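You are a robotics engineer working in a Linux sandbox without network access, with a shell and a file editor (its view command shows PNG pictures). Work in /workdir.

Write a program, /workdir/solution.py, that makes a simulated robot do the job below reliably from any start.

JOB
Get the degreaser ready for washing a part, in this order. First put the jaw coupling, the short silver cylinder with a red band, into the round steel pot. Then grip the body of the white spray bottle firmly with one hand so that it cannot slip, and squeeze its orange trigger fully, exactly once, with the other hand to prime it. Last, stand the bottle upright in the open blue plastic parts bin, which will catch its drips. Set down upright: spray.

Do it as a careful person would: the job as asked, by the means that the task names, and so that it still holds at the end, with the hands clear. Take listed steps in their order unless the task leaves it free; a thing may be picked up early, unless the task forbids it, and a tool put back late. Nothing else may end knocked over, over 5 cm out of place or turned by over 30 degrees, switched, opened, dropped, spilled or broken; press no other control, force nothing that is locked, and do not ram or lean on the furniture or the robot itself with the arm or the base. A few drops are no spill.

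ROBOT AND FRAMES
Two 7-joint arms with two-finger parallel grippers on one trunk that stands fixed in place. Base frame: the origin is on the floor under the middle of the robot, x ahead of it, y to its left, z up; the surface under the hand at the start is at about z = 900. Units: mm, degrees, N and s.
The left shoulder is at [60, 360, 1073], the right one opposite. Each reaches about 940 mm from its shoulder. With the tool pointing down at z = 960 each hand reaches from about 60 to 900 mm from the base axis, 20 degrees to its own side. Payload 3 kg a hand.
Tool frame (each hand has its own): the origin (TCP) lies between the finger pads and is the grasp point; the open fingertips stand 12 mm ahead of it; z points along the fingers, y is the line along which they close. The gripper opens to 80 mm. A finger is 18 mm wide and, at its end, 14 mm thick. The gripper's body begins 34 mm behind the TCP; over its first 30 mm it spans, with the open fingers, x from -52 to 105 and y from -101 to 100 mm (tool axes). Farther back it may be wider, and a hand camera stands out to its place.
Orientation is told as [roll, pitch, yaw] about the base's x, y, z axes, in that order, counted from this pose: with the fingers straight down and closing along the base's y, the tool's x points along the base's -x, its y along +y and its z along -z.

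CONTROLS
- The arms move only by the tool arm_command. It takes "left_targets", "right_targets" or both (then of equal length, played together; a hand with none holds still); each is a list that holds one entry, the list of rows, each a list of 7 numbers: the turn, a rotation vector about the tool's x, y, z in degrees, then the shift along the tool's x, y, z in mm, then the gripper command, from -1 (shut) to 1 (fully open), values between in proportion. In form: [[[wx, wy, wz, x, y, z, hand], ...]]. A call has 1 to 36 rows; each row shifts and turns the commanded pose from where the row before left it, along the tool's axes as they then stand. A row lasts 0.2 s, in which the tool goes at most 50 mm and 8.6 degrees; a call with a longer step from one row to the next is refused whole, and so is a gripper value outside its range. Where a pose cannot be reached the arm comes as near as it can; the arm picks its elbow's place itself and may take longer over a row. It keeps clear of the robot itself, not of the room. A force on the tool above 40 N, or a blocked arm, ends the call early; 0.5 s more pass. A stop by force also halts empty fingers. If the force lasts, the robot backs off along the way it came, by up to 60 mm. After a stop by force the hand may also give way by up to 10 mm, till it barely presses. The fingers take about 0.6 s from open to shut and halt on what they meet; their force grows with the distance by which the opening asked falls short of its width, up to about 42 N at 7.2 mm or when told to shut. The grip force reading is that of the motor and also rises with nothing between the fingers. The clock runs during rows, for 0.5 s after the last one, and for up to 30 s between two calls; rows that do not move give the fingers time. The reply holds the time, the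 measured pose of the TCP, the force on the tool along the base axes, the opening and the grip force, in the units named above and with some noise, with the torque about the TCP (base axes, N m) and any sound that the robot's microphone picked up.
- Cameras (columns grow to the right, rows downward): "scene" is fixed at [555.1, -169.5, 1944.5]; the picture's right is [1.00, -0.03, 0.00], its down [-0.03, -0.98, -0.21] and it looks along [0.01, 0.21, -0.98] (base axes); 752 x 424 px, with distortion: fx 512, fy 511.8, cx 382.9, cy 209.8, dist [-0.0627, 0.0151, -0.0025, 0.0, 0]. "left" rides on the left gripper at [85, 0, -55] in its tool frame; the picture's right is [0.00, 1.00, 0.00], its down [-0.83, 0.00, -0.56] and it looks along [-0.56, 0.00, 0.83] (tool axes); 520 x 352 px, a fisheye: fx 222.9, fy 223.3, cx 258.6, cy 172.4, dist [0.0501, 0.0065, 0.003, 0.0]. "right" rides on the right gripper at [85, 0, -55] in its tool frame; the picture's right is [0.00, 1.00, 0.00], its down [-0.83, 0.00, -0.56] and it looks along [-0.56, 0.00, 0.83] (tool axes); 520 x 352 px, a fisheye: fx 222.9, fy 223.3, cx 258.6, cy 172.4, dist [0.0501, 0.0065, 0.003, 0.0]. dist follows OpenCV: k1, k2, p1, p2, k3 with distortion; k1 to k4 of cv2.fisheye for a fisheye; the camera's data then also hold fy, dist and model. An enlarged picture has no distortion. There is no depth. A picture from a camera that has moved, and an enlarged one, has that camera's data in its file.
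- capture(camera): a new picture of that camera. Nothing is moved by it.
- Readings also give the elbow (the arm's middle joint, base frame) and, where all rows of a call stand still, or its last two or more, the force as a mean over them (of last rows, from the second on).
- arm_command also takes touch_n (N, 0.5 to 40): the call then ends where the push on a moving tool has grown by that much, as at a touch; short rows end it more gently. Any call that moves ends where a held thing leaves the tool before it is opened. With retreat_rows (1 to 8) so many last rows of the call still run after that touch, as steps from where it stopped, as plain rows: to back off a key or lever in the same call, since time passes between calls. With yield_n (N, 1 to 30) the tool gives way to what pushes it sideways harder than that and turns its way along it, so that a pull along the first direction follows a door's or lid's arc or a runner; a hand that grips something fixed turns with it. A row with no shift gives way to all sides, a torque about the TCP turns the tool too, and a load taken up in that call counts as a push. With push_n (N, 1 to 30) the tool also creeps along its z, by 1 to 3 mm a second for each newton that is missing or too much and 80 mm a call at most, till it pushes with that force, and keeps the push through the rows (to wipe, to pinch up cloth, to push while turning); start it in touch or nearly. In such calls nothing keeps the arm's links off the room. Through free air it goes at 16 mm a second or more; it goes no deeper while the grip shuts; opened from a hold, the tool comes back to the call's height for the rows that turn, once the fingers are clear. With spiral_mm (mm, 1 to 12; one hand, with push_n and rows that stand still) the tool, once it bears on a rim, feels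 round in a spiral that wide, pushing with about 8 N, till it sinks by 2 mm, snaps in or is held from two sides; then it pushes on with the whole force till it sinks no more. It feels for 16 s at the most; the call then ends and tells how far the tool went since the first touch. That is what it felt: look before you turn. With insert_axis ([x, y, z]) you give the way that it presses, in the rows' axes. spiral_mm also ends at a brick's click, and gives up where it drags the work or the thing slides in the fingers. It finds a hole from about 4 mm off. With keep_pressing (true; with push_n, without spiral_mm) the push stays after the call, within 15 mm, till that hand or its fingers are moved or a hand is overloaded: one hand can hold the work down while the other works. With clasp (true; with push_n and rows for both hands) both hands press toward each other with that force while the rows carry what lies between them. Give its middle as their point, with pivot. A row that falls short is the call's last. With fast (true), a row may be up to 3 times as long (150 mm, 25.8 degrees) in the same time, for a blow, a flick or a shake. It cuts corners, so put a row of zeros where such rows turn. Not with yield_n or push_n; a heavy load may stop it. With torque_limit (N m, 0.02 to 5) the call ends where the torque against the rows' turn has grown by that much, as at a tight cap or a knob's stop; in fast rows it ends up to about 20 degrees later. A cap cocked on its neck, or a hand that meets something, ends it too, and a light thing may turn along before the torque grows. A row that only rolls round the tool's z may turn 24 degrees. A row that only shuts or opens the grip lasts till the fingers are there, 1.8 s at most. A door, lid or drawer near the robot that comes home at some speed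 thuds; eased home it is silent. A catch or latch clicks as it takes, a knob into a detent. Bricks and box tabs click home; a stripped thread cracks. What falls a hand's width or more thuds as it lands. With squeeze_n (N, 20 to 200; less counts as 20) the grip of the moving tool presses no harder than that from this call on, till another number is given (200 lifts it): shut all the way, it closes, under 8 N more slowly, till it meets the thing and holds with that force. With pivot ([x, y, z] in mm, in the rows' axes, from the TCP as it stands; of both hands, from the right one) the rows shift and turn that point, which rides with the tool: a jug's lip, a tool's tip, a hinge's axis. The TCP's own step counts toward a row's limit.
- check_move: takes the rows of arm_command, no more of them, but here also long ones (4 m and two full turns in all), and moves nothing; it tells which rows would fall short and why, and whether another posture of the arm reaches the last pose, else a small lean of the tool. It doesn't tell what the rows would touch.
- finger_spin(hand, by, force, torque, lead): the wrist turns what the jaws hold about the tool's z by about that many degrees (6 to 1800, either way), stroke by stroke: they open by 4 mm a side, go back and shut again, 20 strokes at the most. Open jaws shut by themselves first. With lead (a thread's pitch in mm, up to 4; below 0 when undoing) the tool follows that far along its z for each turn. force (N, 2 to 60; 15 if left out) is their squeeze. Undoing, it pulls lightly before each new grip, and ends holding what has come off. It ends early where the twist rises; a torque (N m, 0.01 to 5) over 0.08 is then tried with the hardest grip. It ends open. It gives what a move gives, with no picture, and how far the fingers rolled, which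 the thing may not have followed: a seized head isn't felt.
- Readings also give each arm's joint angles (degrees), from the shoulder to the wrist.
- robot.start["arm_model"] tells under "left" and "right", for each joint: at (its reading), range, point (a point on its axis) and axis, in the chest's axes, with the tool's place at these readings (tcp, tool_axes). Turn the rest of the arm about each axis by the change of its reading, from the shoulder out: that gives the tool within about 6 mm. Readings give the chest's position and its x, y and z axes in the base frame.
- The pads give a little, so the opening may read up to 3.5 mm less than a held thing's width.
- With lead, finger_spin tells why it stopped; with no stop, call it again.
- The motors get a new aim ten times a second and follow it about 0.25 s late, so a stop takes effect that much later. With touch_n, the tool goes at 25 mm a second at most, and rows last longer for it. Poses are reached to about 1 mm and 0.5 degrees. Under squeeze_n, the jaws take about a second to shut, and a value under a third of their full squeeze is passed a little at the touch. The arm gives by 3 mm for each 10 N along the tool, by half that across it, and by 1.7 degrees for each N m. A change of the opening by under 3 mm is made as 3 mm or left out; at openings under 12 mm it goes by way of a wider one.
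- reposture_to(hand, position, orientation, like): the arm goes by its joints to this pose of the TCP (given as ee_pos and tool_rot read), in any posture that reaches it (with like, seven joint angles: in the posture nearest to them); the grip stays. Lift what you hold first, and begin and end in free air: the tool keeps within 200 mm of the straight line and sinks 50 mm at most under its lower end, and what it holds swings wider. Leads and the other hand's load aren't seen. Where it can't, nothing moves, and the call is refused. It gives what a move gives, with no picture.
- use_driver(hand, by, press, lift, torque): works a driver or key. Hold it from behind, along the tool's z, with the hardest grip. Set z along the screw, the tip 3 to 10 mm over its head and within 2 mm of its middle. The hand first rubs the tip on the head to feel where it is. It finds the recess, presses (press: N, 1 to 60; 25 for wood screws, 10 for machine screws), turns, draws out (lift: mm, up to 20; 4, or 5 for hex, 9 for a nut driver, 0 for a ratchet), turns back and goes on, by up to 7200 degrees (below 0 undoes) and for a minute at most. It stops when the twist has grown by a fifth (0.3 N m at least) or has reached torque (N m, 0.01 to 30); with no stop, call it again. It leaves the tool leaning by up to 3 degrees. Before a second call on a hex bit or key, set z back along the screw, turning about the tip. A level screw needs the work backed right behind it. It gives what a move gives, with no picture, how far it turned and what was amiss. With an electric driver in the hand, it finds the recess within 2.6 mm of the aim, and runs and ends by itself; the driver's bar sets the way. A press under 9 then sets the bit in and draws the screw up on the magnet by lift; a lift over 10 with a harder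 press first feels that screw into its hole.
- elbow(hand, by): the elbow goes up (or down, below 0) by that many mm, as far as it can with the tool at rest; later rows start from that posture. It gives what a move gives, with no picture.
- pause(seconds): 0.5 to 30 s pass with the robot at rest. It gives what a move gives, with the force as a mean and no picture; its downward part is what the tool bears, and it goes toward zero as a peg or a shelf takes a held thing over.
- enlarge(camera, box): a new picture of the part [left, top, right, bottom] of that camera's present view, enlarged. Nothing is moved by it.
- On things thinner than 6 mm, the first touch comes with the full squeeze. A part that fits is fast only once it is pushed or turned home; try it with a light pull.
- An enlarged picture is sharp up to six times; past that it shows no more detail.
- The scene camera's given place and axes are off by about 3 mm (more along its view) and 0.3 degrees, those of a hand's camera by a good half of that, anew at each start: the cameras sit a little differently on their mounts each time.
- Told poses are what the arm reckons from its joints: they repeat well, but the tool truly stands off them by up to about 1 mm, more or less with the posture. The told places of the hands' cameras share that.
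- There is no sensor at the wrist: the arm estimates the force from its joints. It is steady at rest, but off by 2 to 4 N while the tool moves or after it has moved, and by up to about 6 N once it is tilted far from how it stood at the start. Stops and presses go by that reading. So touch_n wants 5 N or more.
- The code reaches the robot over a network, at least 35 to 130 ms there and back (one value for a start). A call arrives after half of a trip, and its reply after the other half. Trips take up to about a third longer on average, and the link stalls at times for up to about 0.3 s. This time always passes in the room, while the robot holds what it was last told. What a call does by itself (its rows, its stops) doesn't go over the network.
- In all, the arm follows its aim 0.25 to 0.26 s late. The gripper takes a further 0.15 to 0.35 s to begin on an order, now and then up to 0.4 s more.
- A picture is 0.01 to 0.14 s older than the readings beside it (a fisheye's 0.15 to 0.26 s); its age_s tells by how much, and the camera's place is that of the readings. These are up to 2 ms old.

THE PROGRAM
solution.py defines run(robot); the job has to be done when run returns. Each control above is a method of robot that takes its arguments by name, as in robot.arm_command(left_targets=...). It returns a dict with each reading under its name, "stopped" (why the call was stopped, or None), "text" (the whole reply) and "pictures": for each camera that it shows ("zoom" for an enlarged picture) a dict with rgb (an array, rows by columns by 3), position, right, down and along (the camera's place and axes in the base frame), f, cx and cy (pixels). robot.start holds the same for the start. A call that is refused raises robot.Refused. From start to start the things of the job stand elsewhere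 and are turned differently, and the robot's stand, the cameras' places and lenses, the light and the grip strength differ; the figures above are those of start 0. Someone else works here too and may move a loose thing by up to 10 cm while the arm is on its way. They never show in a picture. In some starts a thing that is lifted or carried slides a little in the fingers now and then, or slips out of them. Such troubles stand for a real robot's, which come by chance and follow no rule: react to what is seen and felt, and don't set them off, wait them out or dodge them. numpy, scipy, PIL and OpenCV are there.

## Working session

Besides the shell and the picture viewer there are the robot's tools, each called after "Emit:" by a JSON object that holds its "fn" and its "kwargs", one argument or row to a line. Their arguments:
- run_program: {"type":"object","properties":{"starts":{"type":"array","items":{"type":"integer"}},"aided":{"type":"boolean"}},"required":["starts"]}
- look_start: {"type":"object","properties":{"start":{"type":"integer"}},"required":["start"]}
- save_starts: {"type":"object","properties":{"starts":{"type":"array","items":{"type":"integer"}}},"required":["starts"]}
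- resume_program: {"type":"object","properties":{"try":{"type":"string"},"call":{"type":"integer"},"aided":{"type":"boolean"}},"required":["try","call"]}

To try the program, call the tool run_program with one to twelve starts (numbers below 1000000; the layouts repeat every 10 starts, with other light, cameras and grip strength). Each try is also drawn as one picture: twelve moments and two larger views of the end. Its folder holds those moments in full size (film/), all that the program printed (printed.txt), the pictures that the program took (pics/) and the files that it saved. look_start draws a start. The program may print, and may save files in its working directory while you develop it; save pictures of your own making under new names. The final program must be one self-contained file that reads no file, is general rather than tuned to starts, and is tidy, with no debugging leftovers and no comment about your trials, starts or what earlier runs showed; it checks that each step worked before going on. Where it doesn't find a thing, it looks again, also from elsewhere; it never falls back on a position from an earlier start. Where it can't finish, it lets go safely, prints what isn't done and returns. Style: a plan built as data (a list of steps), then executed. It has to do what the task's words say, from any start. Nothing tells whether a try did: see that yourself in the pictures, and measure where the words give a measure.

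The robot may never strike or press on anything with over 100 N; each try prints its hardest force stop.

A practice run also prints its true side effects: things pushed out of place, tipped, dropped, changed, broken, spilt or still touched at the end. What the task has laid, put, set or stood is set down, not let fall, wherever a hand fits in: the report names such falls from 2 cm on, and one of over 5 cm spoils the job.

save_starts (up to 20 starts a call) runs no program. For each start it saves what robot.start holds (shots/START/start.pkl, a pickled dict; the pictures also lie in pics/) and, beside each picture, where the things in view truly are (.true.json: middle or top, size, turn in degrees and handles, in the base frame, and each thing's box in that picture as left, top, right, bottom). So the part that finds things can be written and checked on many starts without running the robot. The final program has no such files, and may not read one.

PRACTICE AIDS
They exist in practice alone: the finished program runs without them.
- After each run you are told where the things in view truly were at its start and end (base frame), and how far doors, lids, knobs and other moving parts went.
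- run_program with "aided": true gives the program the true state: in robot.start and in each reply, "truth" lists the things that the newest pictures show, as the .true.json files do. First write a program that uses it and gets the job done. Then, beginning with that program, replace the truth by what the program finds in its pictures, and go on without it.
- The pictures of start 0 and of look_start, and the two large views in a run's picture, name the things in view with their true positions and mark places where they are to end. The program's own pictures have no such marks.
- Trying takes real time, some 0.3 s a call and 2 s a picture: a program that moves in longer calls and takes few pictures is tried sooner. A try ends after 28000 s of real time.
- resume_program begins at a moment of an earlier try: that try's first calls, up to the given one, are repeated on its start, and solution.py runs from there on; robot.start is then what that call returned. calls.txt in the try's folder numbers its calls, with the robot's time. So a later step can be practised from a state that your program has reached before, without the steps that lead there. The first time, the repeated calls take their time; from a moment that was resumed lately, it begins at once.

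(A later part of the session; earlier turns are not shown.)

```bash
cd /workdir && ls && wc -l src/*.py && cat build.sh && cat src/00_head.py src/10_vision.py
```

```text
__pycache__
build.sh
dev
lst.py
pics
runs
shots
solution.py
src
start0
   76 src/00_head.py
  381 src/10_vision.py
  240 src/20_arm.py
  134 src/30_hand.py
  209 src/40_planner.py
  289 src/50_job.py
   99 src/60_plan.py
 1428 total
#!/bin/bash
# build.sh [dev]
cd /workdir; cat src/*.py > solution.py; [ "$1" = dev ] && cat dev/wrap.py >> solution.py; python -m py_compile solution.py; wc -l solution.py
"""Get the degreaser ready for washing a part.

The jaw coupling goes into the steel pot; one hand grips the spray bottle's body while the other
squeezes its trigger once; then the bottle is stood in the blue bin.

Units are mm, degrees and N, in the robot's base frame.
A hand pose is (x, y, z, heading, tilt): the fingers point along `heading`, `tilt` below level,
close along a level line, and the hand's camera hangs on the lower side.
A thing's place is (x, y, z of its foot, yaw); the bottle's yaw is the way its nozzle points.
"""
from collections import Counter, deque, namedtuple
from contextlib import suppress
from itertools import product

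import cv2
import numpy as np
from scipy.spatial.distance import cdist
from scipy.spatial.transform import Rotation

# --------------------------------------------------------------------------------------------
# The bench and the things on it
# --------------------------------------------------------------------------------------------

TABLE_Z = 900.0
BENCH_X, BENCH_Y = (300.0, 1060.0), (-720.0, 560.0)  # the part of the bench that is searched

COUPLING_RADIUS, COUPLING_HEIGHT = 26.0, 56.0
POT_RADIUS, POT_HEIGHT = 48.5, 80.0
BIN_HALF_LENGTH, BIN_HALF_WIDTH, BIN_HEIGHT = 100.0, 70.0, 90.0
POT_FLOOR, BIN_FLOOR = 6.0, 4.0  # above the bench


def unit(angle):
    """Level unit vectors at the given angles."""
    a = np.radians(angle)
    return np.stack([np.cos(a), np.sin(a), np.zeros_like(a)], -1)


def wrap(angle):
    return (angle + 180.0) % 360.0 - 180.0


def apart(a, b):
    """Level distance between places."""
    return np.linalg.norm(np.asarray(a)[..., :2] - np.asarray(b)[..., :2], axis=-1)


def placed(points, place):
    """Points given in a thing's own frame, in the base frame."""
    return points @ np.array([unit(place[3]), unit(place[3] + 90.0), [0, 0, 1]]) + place[:3]


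def tool_axes(heading, tilt):
    """The tool's x, y and z axes as matrix columns."""
    t = np.radians(tilt)[..., None]
    ahead, up = unit(heading), np.array([0.0, 0.0, 1.0])
    return np.stack([-ahead * np.sin(t) - up * np.cos(t), unit(heading + 90.0),
                     ahead * np.cos(t) - up * np.sin(t)], -1)


def poses(xyz, heading, tilt):
    """Hand poses from positions and angles that broadcast against each other."""
    xyz = np.asarray(xyz, float)
    return np.stack(np.broadcast_arrays(xyz[..., 0], xyz[..., 1], xyz[..., 2], heading, tilt), -1)


def raised(pose, by):
    return pose + np.multiply.outer(by, [0.0, 0.0, 1.0, 0.0, 0.0])


def backed(pose, by):
    """The pose drawn back along its fingers, or straight up where these point steeply down."""
    tilt = np.where(pose[..., 4] > 60.0, 90.0, pose[..., 4])
    return poses(pose[..., :3] - by * tool_axes(pose[..., 3], tilt)[..., 2], pose[..., 3], pose[..., 4])


# --------------------------------------------------------------------------------------------
# Seeing
# --------------------------------------------------------------------------------------------

FAINT, SURE = 0.28, 0.5  # scores of a match that is worth following, and of one that counts as found
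MOVED_AT_MOST = 130.0  # how far round its last place a thing is looked for first


def ramp(value, zero, one):
    return np.clip((value - zero) / (one - zero), 0.0, 1.0)


def plane_grid(x_range, y_range, z, step):
    """Points of a level plane, as an array of rows (y) by columns (x) by 3."""
    x, y = np.meshgrid(np.arange(*x_range, step), np.arange(*y_range, step))
    return np.stack([x, y, np.full_like(x, z, dtype=float)], -1)


class View:
    """A picture with its camera. Colours are judged against the colour of the bench's wood."""

    def __init__(self, picture, wood=None):
        self.picture = picture
        self.position = np.asarray(picture["position"], float)
        self.axes = np.array([picture["right"], picture["down"], picture["along"]], float)
        self.rgb = picture["rgb"].astype(np.float32) + 4.0
        self.wood = self._wood_colour() if wood is None else wood

    def _wood_colour(self):
        """The mean colour of the bench where it looks like wood, its near parts counting most."""
        grid = plane_grid(BENCH_X, BENCH_Y, TABLE_Z, 10.0)
        rgb = self.colours(grid).reshape(-1, 3)
        red, green, blue = rgb.T
        woody = ((red > 1.05 * green) & (red < 1.5 * green) & (green > 1.12 * blue)
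                 & (green < 1.7 * blue) & (red > 45))
        if woody.sum() < 50:
            return np.array([140.0, 114.0, 85.0])
        return np.average(rgb, 0, woody / np.linalg.norm(grid - self.position, axis=-1).ravel() ** 3)

    def project(self, points):
        """Pixel columns and rows of points; what lies behind the camera lands outside."""
        pic = self.picture
        x, y, z = np.moveaxis((points - self.position) @ self.axes.T, -1, 0)
        k = pic.get("dist")
        if pic.get("model") == "fisheye":
            r = np.hypot(x, y) + 1e-9
            t = np.arctan2(r, z)
            bent = t * np.polyval([k[3], k[2], k[1], k[0], 1.0], t * t) / r
            u, v, seen = x * bent, y * bent, t < 1.1
        else:
            u, v = x / np.maximum(z, 1.0), y / np.maximum(z, 1.0)
            r2 = u * u + v * v
            seen = (z > 1.0) & (r2 < 4.0)
            if k is not None:
                gain = np.polyval([k[4], k[1], k[0], 1.0], r2)
                u, v = (u * gain + 2 * k[2] * u * v + k[3] * (r2 + 2 * u * u),
                        v * gain + 2 * k[3] * u * v + k[2] * (r2 + 2 * v * v))
        pixels = np.stack([pic["cx"] + pic["f"] * u, pic["cy"] + pic.get("fy", pic["f"]) * v], -1)
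        return np.where(seen[..., None], pixels, -100.0)

    def shows(self, points):
        """Which of the points fall inside the picture."""
        pixels = self.project(points)
        return ((pixels >= 0) & (pixels < self.rgb.shape[1::-1])).all(-1)

    def colours(self, grid):
        """The picture's colour at each point of a grid; zero where it isn't in the picture."""
        pixels = self.project(grid).astype(np.float32)
        return cv2.remap(self.rgb, pixels, None, cv2.INTER_LINEAR, borderValue=0)

    def tones(self, grid):
        """How much each point of a grid looks like each colour (0 to 1), and its log brightness."""
        rgb = self.colours(grid)
        seen = (rgb.min(-1) > 3.0).astype(np.float32)
        red, green, blue = np.moveaxis(np.log(np.maximum(rgb, 1.0) / self.wood), -1, 0)
        warmth = red - blue
        redness = red - green - 0.7 * (green - blue)
        plain = seen * ramp(abs(redness), 0.3, 0.15)
        grey = plain * ramp(warmth, -0.14, -0.36) * ramp(warmth, -1.1, -0.85)
        tones = {
            "seen": seen,
            "light": green * seen,
            "wood": seen * ramp(abs(warmth), 0.28, 0.16) * ramp(abs(redness), 0.14, 0.08)
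                    * ramp(green, -1.3, -1.0),
            "grey": grey,
            "white": grey * ramp(green, -0.6, -0.2),
            "orange": seen * ramp(warmth, 0.15, 0.5) * ramp(redness, 0.9, 0.6)
                      * ramp(redness, -0.35, -0.2),
            "red": seen * ramp(redness, 0.35, 0.7) * ramp(warmth, -0.1, 0.2),
            "blue": seen * ramp(green - blue, -0.76, -0.92) * ramp(warmth, -1.0, -1.3),
        }
        tones["label"] = np.minimum(tones["grey"] + tones["orange"] + tones["red"], 1.0)
        return {name: tone.astype(np.float32) for name, tone in tones.items()}


def ring_mean(image, step, inner, outer):
    """The mean of a level map over a ring round each of its cells."""
    reach = int(outer / step) + 1
    r = np.hypot(*np.mgrid[-reach:reach + 1, -reach:reach + 1]) * step
    kernel = ramp(r, outer + step / 2, outer - step / 2)
    if inner > 0:
        kernel *= ramp(r, inner - step / 2, inner + step / 2)
    return cv2.filter2D(image, -1, kernel / kernel.sum(), borderType=cv2.BORDER_CONSTANT)


def peaks(score, grid, count, spacing):
    """The best few points of a score map, each with its score."""
    score, found = score.copy(), []
    for _ in range(count):
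        best = np.unravel_index(np.argmax(score), score.shape)
        found.append((float(score[best]), grid[best]))
        score[apart(grid, grid[best]) < spacing] = -1.0
    return found


def search_grid(near, radius, z, step):
    """A level grid round a place, or over the whole bench."""
    if near is None:
        return plane_grid(BENCH_X, BENCH_Y, z, step)
    return plane_grid((near[0] - radius, near[0] + radius), (near[1] - radius, near[1] + radius),
                      z, step)


class RoundThing:
    """A thing that is found by the rings that its round top shows."""

    def __init__(self, radius, height, likeness):
        self.radius, self.height, self.likeness = radius, height, likeness
        self.outline = np.array([[*(radius * unit(a))[:2], z]
                                 for a in range(0, 360, 30) for z in (0, height)])

    def find(self, view, near=None, radius=0.0, step=2.0):
        """The best match in the view as (score, place)."""
        foot = TABLE_Z if near is None else near[2]
        grid = search_grid(near, radius + 1.4 * self.radius, foot + self.height, step)
        tones = view.tones(grid)
        score = self.likeness(lambda tone, inner, outer: ring_mean(tones[tone], step, inner, outer))
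        if near is not None:
            score[apart(grid, near) > radius] = 0.0
        best, point = peaks(score, grid, 1, step)[0]
        return best, np.array([point[0], point[1], foot, 0.0])

    def confirm(self, view, place):
        """The best match near a place, as (score, place)."""
        return self.find(view, place, 22.0, 1.5)

    def measure(self, view, place):
        """The best match close to a place, finely, as (score, place)."""
        return self.find(view, place, 14.0, 0.5)


def coupling_likeness(ring):
    """A bright disc with a dark bore."""
    disc = (ring("white", 10, 23) + ring("grey", 10, 23)) / 2
    bore = np.tanh(ring("light", 8.5, 12) - ring("light", 3, 7.5))
    edge = np.maximum(ring("light", 21, 24.5) - ring("light", 25.5, 29), 0.0)
    return disc * np.maximum(bore, 0.0) ** 0.5 * (0.5 + 0.5 * np.tanh(3 * edge))


def pot_likeness(ring):
    """A grey disc with a thin bright rim."""
    edge = np.maximum(ring("grey", 43, 48) - ring("grey", 49.5, 55), 0.0)
    rim = ring("light", 46.2, 48.2) - (ring("light", 42.5, 45.2) + ring("light", 49.2, 52)) / 2
    return ring("grey", 0, 43) ** 2 * edge ** 0.5 * (0.3 + 0.7 * np.tanh(5 * np.maximum(rim, 0.0)))


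def climb(merit, place, steps, halvings):
    """Move a place uphill in ever smaller steps; a step of 0 holds that number."""
    moves = [move for move in np.diag(np.array(steps, float)) if move.any()]
    moves += [a + sign * b for i, a in enumerate(moves) for b in moves[:i] for sign in (1, -1)]
    place, best = np.array(place, float), merit(place)
    for level in range(halvings):
        for _ in range(8):
            before = best
            for move in moves:
                for trial in (place + move / 2 ** level, place - move / 2 ** level):
                    value = merit(trial)
                    if value > best:
                        place, best = trial, value
            if best == before:
                break
    place[3] = wrap(place[3])
    return place


class SolidThing:
    """A thing that is found by laying the outlines of its convex parts over the picture."""

    def __init__(self, parts, hint, judged_by):
        self.parts = [(tone, np.array(points, float)) for tone, points in parts]
        self.outline = np.vstack([points for _, points in self.parts])
        self.splits = np.cumsum([len(points) for _, points in self.parts])[:-1]
        self.tones = sorted({tone for tone, _ in parts})
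        self.hint, self.judged_by = hint, judged_by

    def find(self, view, near=None, radius=0.0):
        """The best match in the view, turned any way, as (score, place)."""
        foot = TABLE_Z if near is None else near[2]
        grid = search_grid(near, radius + 70.0, foot, 4.0)
        hint = self.hint(lambda tone, z, inner, outer:
                         ring_mean(view.tones(grid + [0, 0, z])[tone], 4.0, inner, outer))
        if near is not None:
            hint[apart(grid, near) > radius] = 0.0
        matches = [(0.0, np.array([0.0, 0.0, foot, 0.0]))]
        for score, point in peaks(hint, grid, 3, 70.0):
            if score > 0.05:
                overlay = Overlay(self, view, np.append(point, 0.0), 100)
                turned = sorted((np.append(point, yaw) for yaw in range(-180, 180, 15)),
                                key=overlay.gain, reverse=True)
                place = max((climb(overlay.gain, start, (12, 12, 0, 10), 2) for start in turned[:5]),
                            key=overlay.gain)
                matches.append(self.confirm(view, place, turns=(0, 180)))
        return max(matches, key=lambda match: match[0])

    def confirm(self, view, place, turns=(0,)):
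        """The best match of the colours near a place, as (score, place)."""
        overlay = Overlay(self, view, place, 300)
        place = max((climb(overlay.gain, place + [0, 0, 0, turn], (6, 6, 0, 6), 4) for turn in turns),
                    key=overlay.gain)
        return overlay.agreement(place), place

    def measure(self, view, place):
        """The best match of the edges near a place, as (score, place)."""
        overlay = Overlay(self, view, place, 400)
        for blur in (3.0, 1.2):
            overlay.find_edges(blur)
            place = climb(overlay.edge_fit, place, (blur, blur, 0, blur), 3)
        return overlay.edge_fit(place), place


class Overlay:
    """A distortion-free cut of a view round a thing, on which the thing's model is drawn."""

    WEIGHTS = {"orange": 3.0, "white": 1.0, "label": 0.5, "blue": 1.0}

    def __init__(self, thing, view, place, size):
        self.thing, self.eye, self.size = thing, view.position, size
        outline = placed(thing.outline, place)
        shown = view.shows(outline)
        rays = (outline[shown] if shown.sum() > 3 else outline) - self.eye
        rays /= np.linalg.norm(rays, axis=1, keepdims=True)
        along = rays.max(0) + rays.min(0)
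        along /= np.linalg.norm(along)
        right = view.axes[0] - along * (view.axes[0] @ along)
        right /= np.linalg.norm(right)
        self.axes = np.array([right, np.cross(along, right), along])
        local = rays @ self.axes.T
        self.f = size / 2 / min(1.3 * abs(local[:, :2] / local[:, 2:]).max(), 1.5)
        cut = self.eye + plane_grid((-size / 2, size / 2), (-size / 2, size / 2), self.f, 1.0) @ self.axes
        self.rgb, tones = view.colours(cut), view.tones(cut)
        self.seen = tones["seen"]
        self.maps = {tone: cv2.GaussianBlur(tones[tone], (0, 0), 1.1) for tone in thing.tones}
        against = tones["wood"] + 0.4 * (1 - tones["wood"]) if "blue" in thing.tones else 1.0
        self.gains = {tone: self.WEIGHTS[tone] * (share - against * (1 - share)) * self.seen
                      for tone, share in self.maps.items()}
        self.slopes = None

    def masks(self, place):
        """Where each of the thing's colours shows if it stands at the place."""
        thing = self.thing
        local = (placed(thing.outline, place) - self.eye) @ self.axes.T
        pixels = 16 * (self.f * local[:, :2] / np.maximum(local[:, 2:], 1.0) + self.size / 2)
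        pixels = np.split(pixels.round().astype(np.int32), thing.splits)
        eye = (self.eye - place[:3]) @ np.array([unit(place[3]), unit(place[3] + 90), [0, 0, 1]]).T
        depth = [np.linalg.norm(eye - np.clip(eye, p.min(0), p.max(0))) for _, p in thing.parts]
        drawn = np.zeros((self.size, self.size), np.uint8)
        for i in np.argsort(depth)[::-1]:
            number = 1 + thing.tones.index(thing.parts[i][0])
            cv2.fillConvexPoly(drawn, cv2.convexHull(pixels[i]), number, shift=4)
        return {tone: (drawn == 1 + i).view(np.uint8) for i, tone in enumerate(thing.tones)}

    def gain(self, place):
        return sum(cv2.mean(self.gains[tone], mask)[0] * cv2.countNonZero(mask)
                   for tone, mask in self.masks(place).items())

    def agreement(self, place):
        """The share of the telling parts that shows their colour; 0 if most are out of view."""
        masks = self.masks(place)
        shares = []
        for tone in self.thing.judged_by:
            seen = cv2.mean(self.seen, masks[tone])[0]
            shares.append(cv2.mean(self.maps[tone], masks[tone])[0] / seen if seen > 0.5 else 0.0)
        return min(shares)

    def find_edges(self, blur):
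        smooth = cv2.GaussianBlur(np.log(self.rgb + 15.0), (0, 0), blur)
        inside = cv2.erode(self.seen, np.ones((int(5 * blur),) * 2), borderValue=0)
        self.slopes = np.stack(np.gradient(smooth, axis=(1, 0)), -1) * blur, inside

    def edge_fit(self, place):
        """How much of the model's outline runs along edges of the picture (0 to 1)."""
        masks = self.masks(place)
        shapes = [sum(masks.values())] + ([masks["orange"]] if "orange" in masks else [])
        lines = [line[:, 0] for shape in shapes
                 for line in cv2.findContours(shape, cv2.RETR_LIST, cv2.CHAIN_APPROX_NONE)[0]]
        if not lines:
            return 0.0
        columns, rows = np.vstack(lines).T
        normals = np.vstack([np.roll(line, 3, 0) - np.roll(line, -3, 0) for line in lines])
        normals = normals[:, ::-1] * [1, -1] / (np.linalg.norm(normals, axis=1)[:, None] + 1e-6)
        slopes, inside = (image[rows, columns] for image in self.slopes)
        across = np.linalg.norm(np.einsum("pcd,pd->pc", slopes, normals), axis=1)
        along = np.linalg.norm(np.einsum("pcd,pd->pc", slopes, normals[:, ::-1] * [1, -1]), axis=1)
        strength = np.maximum(across - along, 0.0)
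        return float((inside * strength / (strength + 0.12)).sum() / (inside.sum() + 50.0))


def lofted(*sections):
    """Points on level sections (z, half length, half width, squareness)."""
    c, s = unit(np.arange(0.0, 360.0, 15.0))[:, :2].T
    return np.vstack([np.column_stack([a * np.sign(c) * abs(c) ** (2 / n),
                                       b * np.sign(s) * abs(s) ** (2 / n), np.full(len(c), z)])
                      for z, a, b, n in sections])


def slab(half_width, *profile):
    """Points of a side profile (u, z) drawn out to both sides."""
    return [(u, v, z) for u, z in profile for v in (-half_width, half_width)]


BOTTLE_PARTS = [
    ("label", lofted((0, 48, 26, 2.8), (6, 52, 29, 2.8), (95, 52, 29, 2.8))),
    ("white", lofted((95, 52, 29, 2.8), (108, 50, 27.5, 2.7), (120, 45, 24.5, 2.6),
                     (132, 39, 21.3, 2.5))),
    ("white", lofted((132, 39, 21.3, 2.5), (160, 25, 19.5, 2.2), (181, 14.5, 14.3, 2))),
    ("white", lofted((181, 14, 14, 2), (209, 14, 14, 2))),
    ("orange", lofted((209, 16.5, 16.5, 2), (227, 16.5, 16.5, 2))),
    ("orange", lofted((227, 11, 11, 2), (239, 11, 11, 2))),
    ("white", slab(11.5, (-35, 239), (10, 239), (41, 246), (43.5, 249), (43.5, 268), (41, 270),
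                   (-19, 267), (-27, 264), (-33, 256))),
    ("white", slab(11.5, (-35, 246), (-39.5, 231), (-33, 225.5), (-17, 238))),
    ("orange", slab(8, (44, 251.5), (57.5, 251.5), (57.5, 267), (44, 267))),
    ("orange", slab(6.5, (31, 244), (40, 246), (47, 221), (39, 221))),
    ("orange", slab(6.5, (39, 221), (47, 221), (44.5, 201), (38.5, 201))),
]
BIN_PARTS = [("blue", slab(BIN_HALF_WIDTH, (-BIN_HALF_LENGTH, 0), (-BIN_HALF_LENGTH, BIN_HEIGHT),
                           (60, BIN_HEIGHT), (BIN_HALF_LENGTH, 42), (BIN_HALF_LENGTH, 0)))]


def bottle_hint(ring):
    """White at the head and the shoulder, with orange near the collar."""
    return (ring("white", 262, 0, 10) * ring("white", 130, 0, 18)
            * ramp(ring("orange", 235, 0, 60), 0.0, 0.04) * (1.1 - ring("white", 262, 35, 60)))


def bin_hint(ring):
    return ring("blue", 45, 0, 100)


THINGS = {
    "coupling": RoundThing(COUPLING_RADIUS, COUPLING_HEIGHT, coupling_likeness),
    "pot": RoundThing(POT_RADIUS, POT_HEIGHT, pot_likeness),
    "bottle": SolidThing(BOTTLE_PARTS, bottle_hint, ("orange", "white")),
    "bin": SolidThing(BIN_PARTS, bin_hint, ("blue",)),
}


def identify(name, views, near=None):
    """The place of a thing on which the views agree best, with each view's match; or None."""
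    thing, best, most = THINGS[name], None, SURE
    for finder in views:
        score, guess = thing.find(finder, near, MOVED_AT_MOST)
        if score > FAINT:
            matches = [(view, *thing.confirm(view, guess)) for view in views]
            matches = [match for match in matches if match[1] > FAINT and apart(match[2], guess) < 30]
            support = sum(score for _, score, _ in matches)
            if support > most:
                best, most = matches, support
    return best


def mean_place(matches):
    """The mean of the places that agree with the surest, the sure and near views counting most."""
    views, scores, places = map(np.array, zip(*matches))
    surest = places[np.argmax(scores)]
    offsets = places - surest
    offsets[:, 3] = wrap(offsets[:, 3])
    distances = np.linalg.norm([view.position - surest[:3] for view in views], axis=1)
    return surest + np.average(offsets, 0, (scores / distances) ** 2 * (abs(offsets[:, 3]) < 15.0))
```

```bash
cd /workdir && cat src/20_arm.py src/30_hand.py
```

```text
# --------------------------------------------------------------------------------------------
# Foreseeing what a move of an arm does
# --------------------------------------------------------------------------------------------

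MIN_GAP = 10.0  # least room that a planned move leaves round the arm
MIN_SLACK = 3.0  # least angle that it leaves before a joint's end
OVERHEAD = 150.0  # a plain way to a pose comes down on it from this high
CLUTTER_HEIGHT = 45.0  # allowed for whatever else lies on the bench

# Upright blocks with round corners: (u of the middle, half length, half width, rounding, foot, top)
BLOCKS = {
    "coupling": [(0, 0, 0, COUPLING_RADIUS, 0, COUPLING_HEIGHT)],
    "pot": [(0, 0, 0, POT_RADIUS, 0, POT_HEIGHT)],
    "bin": [(0, BIN_HALF_LENGTH, BIN_HALF_WIDTH, 0, 0, BIN_HEIGHT)],
    "bottle": [(0, 27, 3, 26, 0, 125), (0, 20, 0, 22, 125, 165), (0, 3, 0, 19, 165, 226),
               (9, 49, 12, 0, 226, 270), (39, 9, 7, 0, 200, 226)],
}

# Balls (x, y, z, radius) that cover the hand and the last link, in the tool's axes
HAND_BALLS = np.array(
    [(0, y, z, 24) for y in (-82, -50, -17, 17, 50, 82) for z in (-55, -93)]
    + [(0, side * 47, 2, 12) for side in (-1, 1)] + [(0, side * 58, -20, 13) for side in (-1, 1)]
    + [(0, side * 68, -130, 30) for side in (-1, 1)]
    + [(-40, 0, -64, 25), (91, 0, -67, 22), (50, 0, -84, 20)]
    + [(0, 0, -135, 46), (0, 0, -175, 48), (0, 0, -215, 52), (0, 0, -255, 48)], float)
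# Balls that cover a thing that is carried, in its own frame
LOAD_BALLS = {
    "coupling": np.array([(0, 0, 26, 34)], float),
    "bottle": np.array([(u, 0, z, 33) for u in (-24, 24) for z in (27, 85)]
                       + [(0, 0, 145, 35), (-15, 0, 248, 30), (32, 0, 245, 32)], float),
}


def thing_gap(name, place, points):
    """Distance from points to a thing."""
    offset = points - place[..., :3]
    u = abs((offset * unit(place[..., 3])).sum(-1)[..., None] - [b[0] for b in BLOCKS[name]])
    v = abs((offset * unit(place[..., 3] + 90.0)).sum(-1))[..., None]
    _, length, width, rounding, foot, top = np.array(BLOCKS[name], float).T
    level = np.hypot(np.maximum(u - length, 0), np.maximum(v - width, 0)) - rounding
    upright = np.maximum(foot - offset[..., 2:], offset[..., 2:] - top)
    return np.hypot(np.maximum(level, 0), np.maximum(upright, 0)).min(-1)


def on_tool(balls, tcp, tool):
    """Balls that ride with the tool, in the base frame, for each of its positions and axes."""
    centres = balls[:, :3] @ tool.transpose(0, 2, 1) + tcp[:, None]
    return np.dstack([centres, np.broadcast_to(balls[:, 3], centres.shape[:2])])


class Bench:
    """What a move has to keep clear of: the bench, the things, the clutter and the other arm."""

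    CELL = 5.0

    def __init__(self, things, room, arm_balls=None):
        self.things, self.room, self.arm_balls = things, room, arm_balls

    @classmethod
    def mapped(cls, things, views):
        """Clutter is assumed wherever no view shows bare wood and no known thing stands."""
        grid = plane_grid(BENCH_X, BENCH_Y, TABLE_Z, cls.CELL)
        bare = np.max([view.tones(grid)["wood"] for view in views], 0) > 0.5
        for name, place in things.items():
            bare |= thing_gap(name, place, grid) < 22.0
        clutter = cv2.morphologyEx((~bare).astype(np.uint8), cv2.MORPH_OPEN, np.ones((2, 2)))
        return cls(things, cls.CELL * cv2.distanceTransform(1 - clutter, cv2.DIST_L2, 5))

    def without(self, *names):
        return Bench({n: p for n, p in self.things.items() if n not in names},
                     self.room, self.arm_balls)

    def with_thing(self, name, place):
        return Bench({**self.things, name: place}, self.room, self.arm_balls)

    def with_arm(self, balls):
        return Bench(self.things, self.room, balls)

    def beside(self, hand):
        """The bench with that hand's arm as it stands."""
        return self.with_arm(hand.arm.balls(hand.joints)[0])

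    def cases(self, chosen):
        """The bench for some of many cases, where a thing or the other arm stands differently in each."""
        things = {name: place[chosen] if place.ndim == 3 else place for name, place in self.things.items()}
        return Bench(things, self.room, self.arm_balls[chosen] if np.ndim(self.arm_balls) == 3 else self.arm_balls)

    def clutter_room(self, points):
        """Level distance to the nearest clutter; none is left outside the map."""
        column = np.round((points[..., 0] - BENCH_X[0]) / self.CELL).astype(int)
        row = np.round((points[..., 1] - BENCH_Y[0]) / self.CELL).astype(int)
        rows, columns = self.room.shape
        inside = (row >= 0) & (row < rows) & (column >= 0) & (column < columns)
        return self.room[row.clip(0, rows - 1), column.clip(0, columns - 1)] * inside

    def floor_room(self, points):
        """Level distance from points on the bench to the nearest thing of any kind."""
        return np.min([self.clutter_room(points)]
                      + [thing_gap(name, place, points) for name, place in self.things.items()], 0)

    def gap(self, balls, table=True):
        """The least room round each set of balls (sets by balls by 4)."""
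        points, height = balls[..., :3], balls[..., 2] - TABLE_Z
        gap = np.hypot(self.clutter_room(points), np.maximum(height - CLUTTER_HEIGHT, 0))
        if table:
            gap = np.minimum(gap, height)
        for name, place in self.things.items():
            gap = np.minimum(gap, thing_gap(name, place, points))
        if self.arm_balls is not None:
            other, radii = self.arm_balls[..., :3].swapaxes(-1, -2), self.arm_balls[..., None, :, 3]
            squared = ((points ** 2).sum(-1)[..., None] + (other ** 2).sum(-2)[..., None, :]
                       - 2 * points @ other)
            gap = np.minimum(gap, (np.sqrt(abs(squared)) - radii).min(-1))
        return (gap - balls[..., 3]).min(-1)


class Arm:
    """An arm's kinematics, for many moves at once. The arm takes the least joint motion."""

    def __init__(self, model, chest_position, chest_axes, side):
        chest, self.side = np.array(chest_axes, float), side
        self.rest = np.radians(model["at"])
        self.limits = np.radians(model["range"]).T
        self.points = np.array(model["point"]) @ chest + chest_position
        self.axes = np.array(model["axis"]) @ chest
        self.axes /= np.linalg.norm(self.axes, axis=1, keepdims=True)
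        self.crosses = [np.cross(np.eye(3), axis) for axis in self.axes]
        self.tcp = np.array(model["tcp"]) @ chest + chest_position
        self.tool = Rotation.from_matrix((np.array(model["tool_axes"]) @ chest).T).as_matrix()
        self.shoulder = self.points[1]

    def forward(self, joints):
        """The TCP, the tool's axes, and each joint's point and axis."""
        turn, shift = np.tile(np.eye(3), (len(joints), 1, 1)), np.zeros((len(joints), 3))
        points, axes = [], []
        for i, cross in enumerate(self.crosses):
            points.append(turn @ self.points[i] + shift)
            axes.append(turn @ self.axes[i])
            angle = (joints[:, i] - self.rest[i])[:, None, None]
            turn = turn @ (np.eye(3) + np.sin(angle) * cross + (1 - np.cos(angle)) * (cross @ cross))
            shift = points[-1] - turn @ self.points[i]
        return turn @ self.tcp + shift, turn @ self.tool, np.stack(points, 1), np.stack(axes, 1)

    def _cover(self, tcp, tool, points, axes):
        upper, elbow, wrist = points[:, 2], points[:, 3], points[:, 4]
        back = axes[:, 4] * np.sign(((elbow - wrist) * axes[:, 4]).sum(-1))[:, None]
        bulge = -self.side * axes[:, 5]  # the two forearms curve out to opposite sides
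        flange = tcp - 207.0 * tool[..., 2]
        links = [(upper, 75), (elbow + 55 * axes[:, 3], 65), (elbow - 55 * axes[:, 3], 65),
                 (wrist + 330 * back, 65), (wrist + 260 * back, 60),
                 (wrist + 195 * back + 45 * bulge, 55), (wrist + 130 * back + 75 * bulge, 42),
                 (wrist + 65 * back + 80 * bulge, 45), (wrist + 75 * bulge, 58), (wrist, 60),
                 ((wrist + flange) / 2, 55)]
        links = np.stack([np.column_stack([c, np.full(len(c), r)]) for c, r in links], 1)
        return np.concatenate([links, on_tool(HAND_BALLS, tcp, tool)], 1)

    def balls(self, joints):
        """Balls that cover the arm in each of the postures."""
        return self._cover(*self.forward(np.atleast_2d(joints)))

    def _gap(self, state, bench, load):
        gap = bench.gap(self._cover(*state))
        if load is not None:
            gap = np.minimum(gap, bench.gap(on_tool(load, *state[:2]), table=False))
        return gap

    def _strain(self, joints):
        """A cost for postures near a joint's end or near full stretch, and the least slack."""
        slack = np.degrees(np.minimum(joints - self.limits[0], self.limits[1] - joints))
        slack[:, 3] = np.minimum(slack[:, 3], np.degrees(joints[:, 3]) - 32.0)
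        return 2 * (ramp(slack, 30.0, MIN_SLACK) ** 2).sum(1), slack.min(1)

    def trace(self, joints, start, moves, margin=0.0):
        """Follow straight moves, each (poses, bench, load), for many cases at once.

        Gives the joints at the end and a cost, which is infinite where the moves can't be made.
        An arm that starts too near to something may move, as long as it gets no nearer.
        """
        start, *goals = np.broadcast_arrays(np.atleast_2d(start), *[move[0] for move in moves])
        joints = np.array(np.broadcast_to(joints, (len(start), 7)))
        cost = np.zeros(len(start))
        for goal, (_, bench, load) in zip(goals, moves):
            alive = np.isfinite(cost)
            if alive.any():
                joints[alive], more = self._follow(joints[alive], start[alive], goal[alive],
                                                   bench.cases(alive), load, margin)
                cost[alive] += more
            start = goal
        return joints, cost

    def _follow(self, joints, start, goal, bench, load, margin):
        span = np.maximum(np.linalg.norm((goal - start)[:, :3], axis=1),
                          4.0 * abs(goal - start)[:, 3:].max(1))
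        steps = int(np.clip(span.max() / 25.0, 2, 22))
        cost, state = span / 300.0, self.forward(joints)
        least_gap = np.minimum(MIN_GAP + margin, self._gap(state, bench, load) - 0.5)
        least_slack = np.minimum(MIN_SLACK + margin, self._strain(joints)[1] - 0.5)
        for share in np.append(np.arange(1, steps + 1) / steps, 1.0):
            aim = start + share * (goal - start)
            tcp, tool, points, axes = state
            twist = np.cross(tool, tool_axes(aim[:, 3], aim[:, 4]), axis=1).sum(2) / 2
            error = np.hstack([(aim[:, :3] - tcp) / 1000.0, twist])
            jacobian = np.dstack([np.cross(axes, tcp[:, None] - points) / 1000.0, axes])
            square = jacobian.transpose(0, 2, 1) @ jacobian + 1e-5 * np.eye(6)
            change = (jacobian @ np.linalg.solve(square, error[..., None]))[..., 0]
            joints = joints + change.clip(-0.5, 0.5)
            state = self.forward(joints)
            gap, (strain, slack) = self._gap(state, bench, load), self._strain(joints)
            cost += 0.15 * abs(change).sum(1) + (strain + 4 * ramp(gap, 60.0, MIN_GAP) ** 2) / steps
            lurches = abs(change).max(1) > 0.1 + 0.012 * span / steps
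            cost[lurches | (gap < least_gap) | (slack < least_slack)] = np.inf
        cost[np.linalg.norm(state[0] - goal[:, :3], axis=1) > 3.0] = np.inf
        return joints, cost

    def route(self, joints, start, goal, bench, load=None, then=(), margin=0.0):
        """Waypoints of a clear way to a pose, after which the moves `then` work too; or None.

        With a load, the way keeps the goal's tilt and height.
        """
        random = np.random.default_rng(0)
        for count in (100, 600):
            shares = np.stack([random.uniform(0, 0.5, count), random.uniform(0.5, 1, count)])
            detours = random.uniform([-240, -240, 0, -30, -10], [120, 240, 260, 30, 40],
                                     (2, count, 5)) * random.uniform(0, 1, (count, 1))
            ways = start + shares[..., None] * (goal - start) + detours
            ways[:, 0] = [start + (goal - start) / 3, goal - (goal - start) / 3]
            ways[:, 1], ways[:, 2] = raised(goal, OVERHEAD), raised(start, OVERHEAD)
            ways[:, 3:9] = [[start], [goal]]
            ways[:, 3:9, 2] = np.maximum(ways[:, 3:9, 2], TABLE_Z + np.linspace(200, 460, 6))
            ways[..., 4] = np.minimum(ways[..., 4], 90.0)
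            if load is not None:
                ways[..., 2], ways[..., 4] = goal[2], goal[4]
            moves = [(pose, bench, load) for pose in (*ways, goal)] + list(then)
            _, cost = self.trace(joints, start, moves, margin)
            best = int(np.argmin(cost))
            if np.isfinite(cost[best]):
                return [goal] if best == 0 else [*ways[:, best], goal]
        return None


# --------------------------------------------------------------------------------------------
# Driving a hand
# --------------------------------------------------------------------------------------------

FAST, LOADED, SLOW, CREEP = 44.0, 26.0, 14.0, 4.0  # longest step of a row
WIDE_OPEN = 80.0
ROWS_PER_CALL = 36

PARKING = np.array([300.0, 430.0, 1290.0, 0.0, 90.0])  # of the left hand; mirrored for the right
PARKED_POSTURES = [[0.0, -52.3, -8.0, 129.0, -6.5, 103.0, -6.4],  # elbow up
                   [40.0, -62.0, -23.9, 127.2, -22.5, 111.0, 19.8],  # elbow out
                   [-40.0, -53.3, 11.5, 128.8, 9.5, 103.7, -30.8]]  # elbow in


class Setback(Exception):
    """A step went otherwise than planned. The job goes on from a new look at the bench."""

    blame = 1  # how much it counts against the grips that were tried


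class DeadEnd(Setback):
    """A setback that would come again with the same grip."""

    blame = 3


class Hand:
    """One arm with its gripper."""

    def __init__(self, robot, name):
        start = robot.start
        self.robot, self.name, self.reading = robot, name, start
        self.side = 1.0 if name == "left" else -1.0
        self.arm = Arm(start["arm_model"][name], start["chest position"], start["chest axes"], self.side)
        self.parking = self.on_own_side(PARKING)
        self.other = None
        self.grip_order = 1.0
        self.blame = Counter()  # for each grip, since the last action that worked

    def on_own_side(self, left_pose):
        return left_pose * np.array([1.0, self.side, 1.0, self.side, 1.0])

    def _read(self, what):
        return np.array(self.reading[f"{self.name}_{what}"], float)

    @property
    def joints(self):
        return np.radians(self._read("joint angles"))

    @property
    def width(self):
        return float(self._read("grip_width"))

    @property
    def squeeze(self):
        return float(self._read("grasp_force"))

    @property
    def axes(self):
        turn = Rotation.from_euler("xyz", self._read("tool_rot"), degrees=True).as_matrix()
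        return turn * [-1.0, 1.0, -1.0]

    @property
    def pose(self):
        _, y, z = self.axes.T
        heading = np.degrees(np.arctan2(-y[0], y[1]))
        return poses(self._read("ee_pos"), heading, np.degrees(np.arctan2(-z[2], z @ unit(heading))))

    def _send(self, rows, **options):
        """Play rows; gives the reason if they were stopped."""
        rows = [[*map(float, row), self.grip_order] for row in rows]
        for first in range(0, len(rows), ROWS_PER_CALL):
            targets = {f"{self.name}_targets": [rows[first:first + ROWS_PER_CALL]]}
            self.reading = self.robot.arm_command(**targets, **options)
            if self.reading["stopped"]:
                return self.reading["stopped"]
        return None

    def _rows(self, goal, step):
        """Rows along the straight way to a pose, eased in and out."""
        start, axes = self.pose, self.axes
        span = max(np.linalg.norm((goal - start)[:3]), 6.0 * np.linalg.norm((goal - start)[3:]))
        count = int(np.pi / 2 * span / step) + 1
        rows, at = [], start
        for share in np.sin(np.pi / 2 * np.arange(1, count + 1) / count) ** 2:
            pose = start + share * (goal - start)
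            turned = tool_axes(pose[3], pose[4])
            rows.append([*Rotation.from_matrix(axes.T @ turned).as_rotvec(degrees=True),
                         *(pose - at)[:3] @ axes])
            at, axes = pose, turned
        return rows

    def move(self, goal, step=FAST):
        """Go straight to a pose through free air."""
        if np.linalg.norm(goal - self.pose) < 0.8:
            return
        stopped = self._send(self._rows(goal, step))
        if stopped:
            raise Setback(f"the {self.name} hand was {stopped}")
        if np.linalg.norm(goal - self.pose) > 12.0:
            raise Setback(f"the {self.name} hand fell short of a pose")

    def feel(self, goal, force):
        """Go gently toward a pose till something is touched. Gives the distance that is left."""
        self._send(self._rows(goal, CREEP), touch_n=force)
        return float(np.linalg.norm((goal - self.pose)[:3]))

    def take_posture(self, joints):
        """Bring the parked arm into a posture; its own drifts from move to move."""
        if abs(np.degrees(self.joints) - joints).max() > 1.5:
            with suppress(self.robot.Refused):
                self.reading = self.robot.reposture_to(
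                    hand=self.name, position=self.parking[:3].tolist(), orientation=[0, 0, 0], like=joints)

    def open_to(self, width):
        self.grip_order = float(np.clip(2.0 * width / WIDE_OPEN - 1.0, -1.0, 1.0))
        for _ in range(3):
            if abs(self.width - width) < 1.0:
                break
            self._send(np.zeros((3, 6)))

    def shut(self):
        """Shut the fingers with full force. Gives the width of what they hold."""
        self.grip_order = -1.0
        self._send(np.zeros((6, 6)))
        return self.width

    def holds(self):
        return self.grip_order == -1.0 and self.width > 12.0

    def settle(self):
        self.reading = self.robot.pause(seconds=0.5)
```

```bash
cd /workdir && cat src/40_planner.py
```

```text
# --------------------------------------------------------------------------------------------
# Choosing hands, grips and places
# --------------------------------------------------------------------------------------------

# A part that is gripped: the openings with which the fingers go round it and let go of it, the
# openings that they read on it, and how far below the grip they go in
Part = namedtuple("Part", "name entry loose widths dip")
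HUB = Part("coupling", WIDE_OPEN, 42.0, (33.0, 58.0), 0.0)
NECK = Part("bottle's neck", 58.0, 41.0, (24.0, 37.0), 7.0)
HEAD = Part("bottle's head", 62.0, 46.0, (16.0, 30.0), 0.0)
BODY = Part("bottle's body", WIDE_OPEN, WIDE_OPEN, (46.0, 62.0), 0.0)
TRIGGER = Part("fully drawn trigger", WIDE_OPEN, WIDE_OPEN, (42.0, 53.5), 0.0)

# Where the pads' middle goes in the thing's frame, the hand's heading against the thing's yaw,
# its tilt, and a cost for a grip that is less sure
Grip = namedtuple("Grip", "part u z turn tilt cost", defaults=[0.0])
CARRYING_GRIPS = {
    "coupling": [Grip(HUB, 0, 51, 0, 90), Grip(HUB, 0, 52, 0, 75, cost=5.0)],
    "bottle": [Grip(NECK, 0, 190, side * turn, tilt)
               for side in (-1, 1) for turn, tilt in ((81, 20), (70, 18), (58, 13), (48, 9))]
              + [Grip(HEAD, 0, 255, 0, 42, cost=6.0), Grip(HEAD, 6, 258, 180, 54, cost=6.0)],
}
BODY_GRIP = Grip(BODY, -27, 98, 0, 30)
TRIGGER_GRIPS = [Grip(TRIGGER, 15.5, 205.5, side * 90, 15) for side in (-1, 1)]

# The actions. A hand comes to its standoff straight from its parking pose, or from overhead.
Grasp = namedtuple("Grasp", "hand grip overhead")
Carry = namedtuple("Carry", "thing grasp source target container")
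Prime = namedtuple("Prime", "hold squeeze")

CONTAINER = {"coupling": "pot", "bottle": "bin"}
LIFTS = {"coupling": (105.0, 300.0), "bottle": (32.0, 70.0, 116.0)}
STANDOFF = 110.0  # from where a hand goes straight in
PAD_MIDDLE = 3.0  # ahead of the TCP
CARRY_COST = 12.0
# More room and slack than the least: asked of the next action, of later ones, and of one under way
MARGIN_NOW, MARGIN_LATER, MARGIN_AT_A_PINCH = 3.0, 7.0, -2.5


def grip_pose(place, grip):
    heading = wrap(place[..., 3] + grip.turn)
    fingers = tool_axes(heading, np.full_like(heading, grip.tilt))[..., 2]
    pads = place[..., :3] + grip.u * unit(place[..., 3]) + [0.0, 0.0, grip.z]
    return poses(pads - PAD_MIDDLE * fingers, heading, grip.tilt)


def held_place(pose, grip):
    """The place of a thing that a hand at this pose holds."""
    place = np.array([0.0, 0.0, 0.0, wrap(pose[3] - grip.turn)])
    place[:3] = (pose - grip_pose(place, grip))[:3]
    return place


def load_balls(name, grip):
    """Balls that cover a gripped thing, in the tool's axes."""
    pose, balls = grip_pose(np.zeros(4), grip), LOAD_BALLS[name]
    return np.column_stack([(balls[:, :3] - pose[:3]) @ tool_axes(pose[3], pose[4]), balls[:, 3]])


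def turned_about(points, yaws):
    """Places at each of the points with each of the yaws."""
    return np.array([(*point[:3], yaw) for point in points for yaw in yaws], float).reshape(-1, 4)


def places_inside(name, container):
    """The ways in which a thing may stand in its container."""
    if name == "coupling":
        return turned_about([container[:3] + [0, 0, POT_FLOOR]], range(-120, 121, 15))
    yaws = [container[3] + end + skew for end in (0, 180) for skew in range(-36, 37, 12)]
    return turned_about([container[:3] + [0, 0, BIN_FLOOR]], yaws)


def moves_in(target, overhead, outer, inner):
    """The moves to a pose, with what they must keep clear of before and after the standoff."""
    before = backed(target, STANDOFF)
    return [(raised(before, overhead), outer, None), (before, outer, None), (target, inner, None)]


def way_over(carry, joints, start, bench, margin=0.0):
    """Waypoints that take a held thing over its target, no higher than need be; or None.

    Where the arm can't lift it that high on the spot, it climbs on the way.
    """
    (hand, grip, _), bench = carry.grasp, bench.without(carry.thing)
    load, down = load_balls(carry.thing, grip), grip_pose(carry.target, grip)
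    inside = bench.without("pot") if carry.container == "pot" else bench
    lifts = LIFTS[carry.thing]
    for lift, at_once in [(lift, np.inf) for lift in lifts] + [(lifts[-1], lifts[0])]:
        over = raised(down, lift)
        up = raised(start, min(over[2] - start[2], at_once))
        lifted, cost = hand.arm.trace(joints, start, [(up, bench, load)], margin)
        hanging = on_tool(load, over[None, :3], tool_axes(over[None, 3], over[None, 4]))
        if np.isfinite(cost[0]) and bench.gap(hanging, table=False)[0] > MIN_GAP + margin:
            then = [(down, inside, None), (backed(down, STANDOFF), inside, None)]
            way = hand.arm.route(lifted, up, over, bench, load, then, margin)
            if way is not None:
                return [up, *way]
    return None


def workable(carry, bench):
    """Whether a whole carry can be made by its parked hand."""
    hand, grip, overhead = carry.grasp
    target, bench = grip_pose(carry.source, grip), bench.beside(hand.other)
    moves = moves_in(target, overhead, bench, bench.without(carry.thing))
    joints, cost = hand.arm.trace(hand.joints, hand.pose, moves)
    return np.isfinite(cost[0]) and way_over(carry, joints, target, bench, MARGIN_NOW) is not None


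def reach(hand, grip, name, places, bench, margin, inner=None, lift=0.0):
    """The ways in which a parked hand gets to grip a thing at the places, and can lift it.

    Gives for each way the number of the place, the overhead, the joints at the end and a cost.
    """
    targets = grip_pose(places, grip)
    offset = targets[:, :3] - hand.arm.shoulder
    outward = np.degrees(np.arctan2(offset[:, 1], offset[:, 0]))
    likely = (abs(wrap(targets[:, 3] - outward)) < 110.0) & (np.linalg.norm(offset, axis=1) < 1000.0)
    overheads = [OVERHEAD] if margin >= MARGIN_LATER else [OVERHEAD, 0.0]
    number, overhead = np.tile(np.flatnonzero(likely), len(overheads)), np.repeat(overheads, likely.sum())
    outer, inner = bench.with_thing(name, places[:, None]).cases(number), (inner or bench).cases(number)
    moves = moves_in(targets[number], overhead, outer, inner) + [(raised(targets[number], lift), inner, None)]
    joints, cost = hand.arm.trace(hand.joints, hand.pose, moves, margin)
    cost += np.where(overhead > 0, 0.0, 1.0) + (grip.cost + hand.blame[grip] ** 3) / 2
    found = np.isfinite(cost)
    return number[found], overhead[found], joints[found], cost[found]


class Relay:
    """The carries that can bring a thing from where it is into its container.

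    The places are the thing's present one, free spots on the bench (if asked for) and the goals.
    """

    def __init__(self, name, hands, bench, over_spots):
        self.name, self.hands, self.bench = name, hands, bench.without(name)
        now, round_thing = bench.things[name], name == "coupling"
        self.sources = turned_about([now], range(-120, 121, 15) if round_thing else [now[3]])
        spots = plane_grid((480, 860), (-330, 340), TABLE_Z, 45.0).reshape(-1, 3)
        self.spots = turned_about(spots[(self.bench.floor_room(spots) > 80.0) & over_spots],
                                  range(-90, 91, 45) if round_thing else range(-180, 180, 20))
        self.goals = places_inside(name, bench.things[CONTAINER[name]])
        self.places = np.vstack([self.sources, self.spots, self.goals])
        number = np.arange(len(self.places))
        self.is_source = number < len(self.sources)
        self.is_goal = number >= len(self.sources) + len(self.spots)
        self.links = [self._links(hand, grip) for hand in hands for grip in CARRYING_GRIPS[name]]

    def _links(self, hand, grip):
        """The places that a hand can serve with a grip, and the cost of each carry between them."""
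        name, bench, lifts = self.name, self.bench.beside(hand.other), LIFTS[self.name]
        inside, rim = (bench.without("pot"), lifts[0]) if name == "coupling" else (bench, lifts[-1])
        ways = [reach(hand, grip, name, self.sources, bench, MARGIN_NOW, lift=lifts[0]),
                reach(hand, grip, name, self.spots, bench, MARGIN_LATER, lift=lifts[0]),
                reach(hand, grip, name, self.goals, bench, MARGIN_NOW, inside, rim)]
        ways[1][0][:] += len(self.sources)
        ways[2][0][:] += len(self.sources) + len(self.spots)
        served, overhead, joints, cost = map(np.concatenate, zip(*ways))
        costs = CARRY_COST + cost[:, None] + cost + 0.5 * cdist(joints, joints, "cityblock")
        costs[cdist(joints, joints, "chebyshev") > 2.4] = np.inf
        return hand, grip, served, overhead, costs

    def spread(self, ending):
        """The cost from each place on, given the cost of ending up at each."""
        ahead = ending.copy()
        for _ in range(3):
            for _, _, served, _, costs in self.links:
                np.minimum.at(ahead, served, (costs + ahead[served]).min(1, initial=np.inf))
        return ahead

    def to_container(self):
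        return self.spread(np.where(self.is_goal, 0.0, np.inf))

    def first_carries(self, ahead):
        """The carries from the present place that leave least to do, each with the whole cost."""
        options = []
        for (hand, grip, served, overhead, costs), last in product(self.links, (True, False)):
            allowed = self.is_source[served, None] & ~self.is_source[served] & (self.is_goal[served] == last)
            total = np.where(allowed, costs + ahead[served], np.inf)
            for best in np.argsort(total, axis=None)[:3]:
                i, j = np.unravel_index(best, total.shape)
                carry = Carry(self.name, Grasp(hand, grip, overhead[i]), *self.places[served[[i, j]]],
                              CONTAINER[self.name] if last else None)
                options.append((total[i, j], carry))
        return options

    def primings(self, places, margin):
        """For each of the places, the cost of priming the bottle there, and the way to do it."""
        least, ways = np.full(len(places), np.inf), [None] * len(places)
        for holder, squeezer in (self.hands, self.hands[::-1]):
            held, overhead, joints, cost = reach(holder, BODY_GRIP, "bottle", places, self.bench.beside(squeezer), margin)
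            balls = holder.arm.balls(joints)
            balls[:, -len(HAND_BALLS):, 3] -= margin  # the room between the two hands never varies
            bench = self.bench.with_arm(balls)
            for grip in TRIGGER_GRIPS:
                for i, over, _, more in zip(*reach(squeezer, grip, "bottle", places[held], bench, margin)):
                    if cost[i] + more < least[held[i]]:
                        least[held[i]] = cost[i] + more
                        ways[held[i]] = Prime(Grasp(holder, BODY_GRIP, overhead[i]), Grasp(squeezer, grip, over))
        return least, ways

    def to_container_primed(self):
        """The cost from each free spot on, for a bottle that has yet to be primed."""
        cost = np.full(len(self.places), np.inf)
        cost[~self.is_source & ~self.is_goal] = self.primings(self.spots, MARGIN_LATER)[0]
        ahead = self.spread(cost + np.minimum(self.to_container(), 10 * CARRY_COST))
        return np.where(self.is_goal, np.inf, ahead)
```

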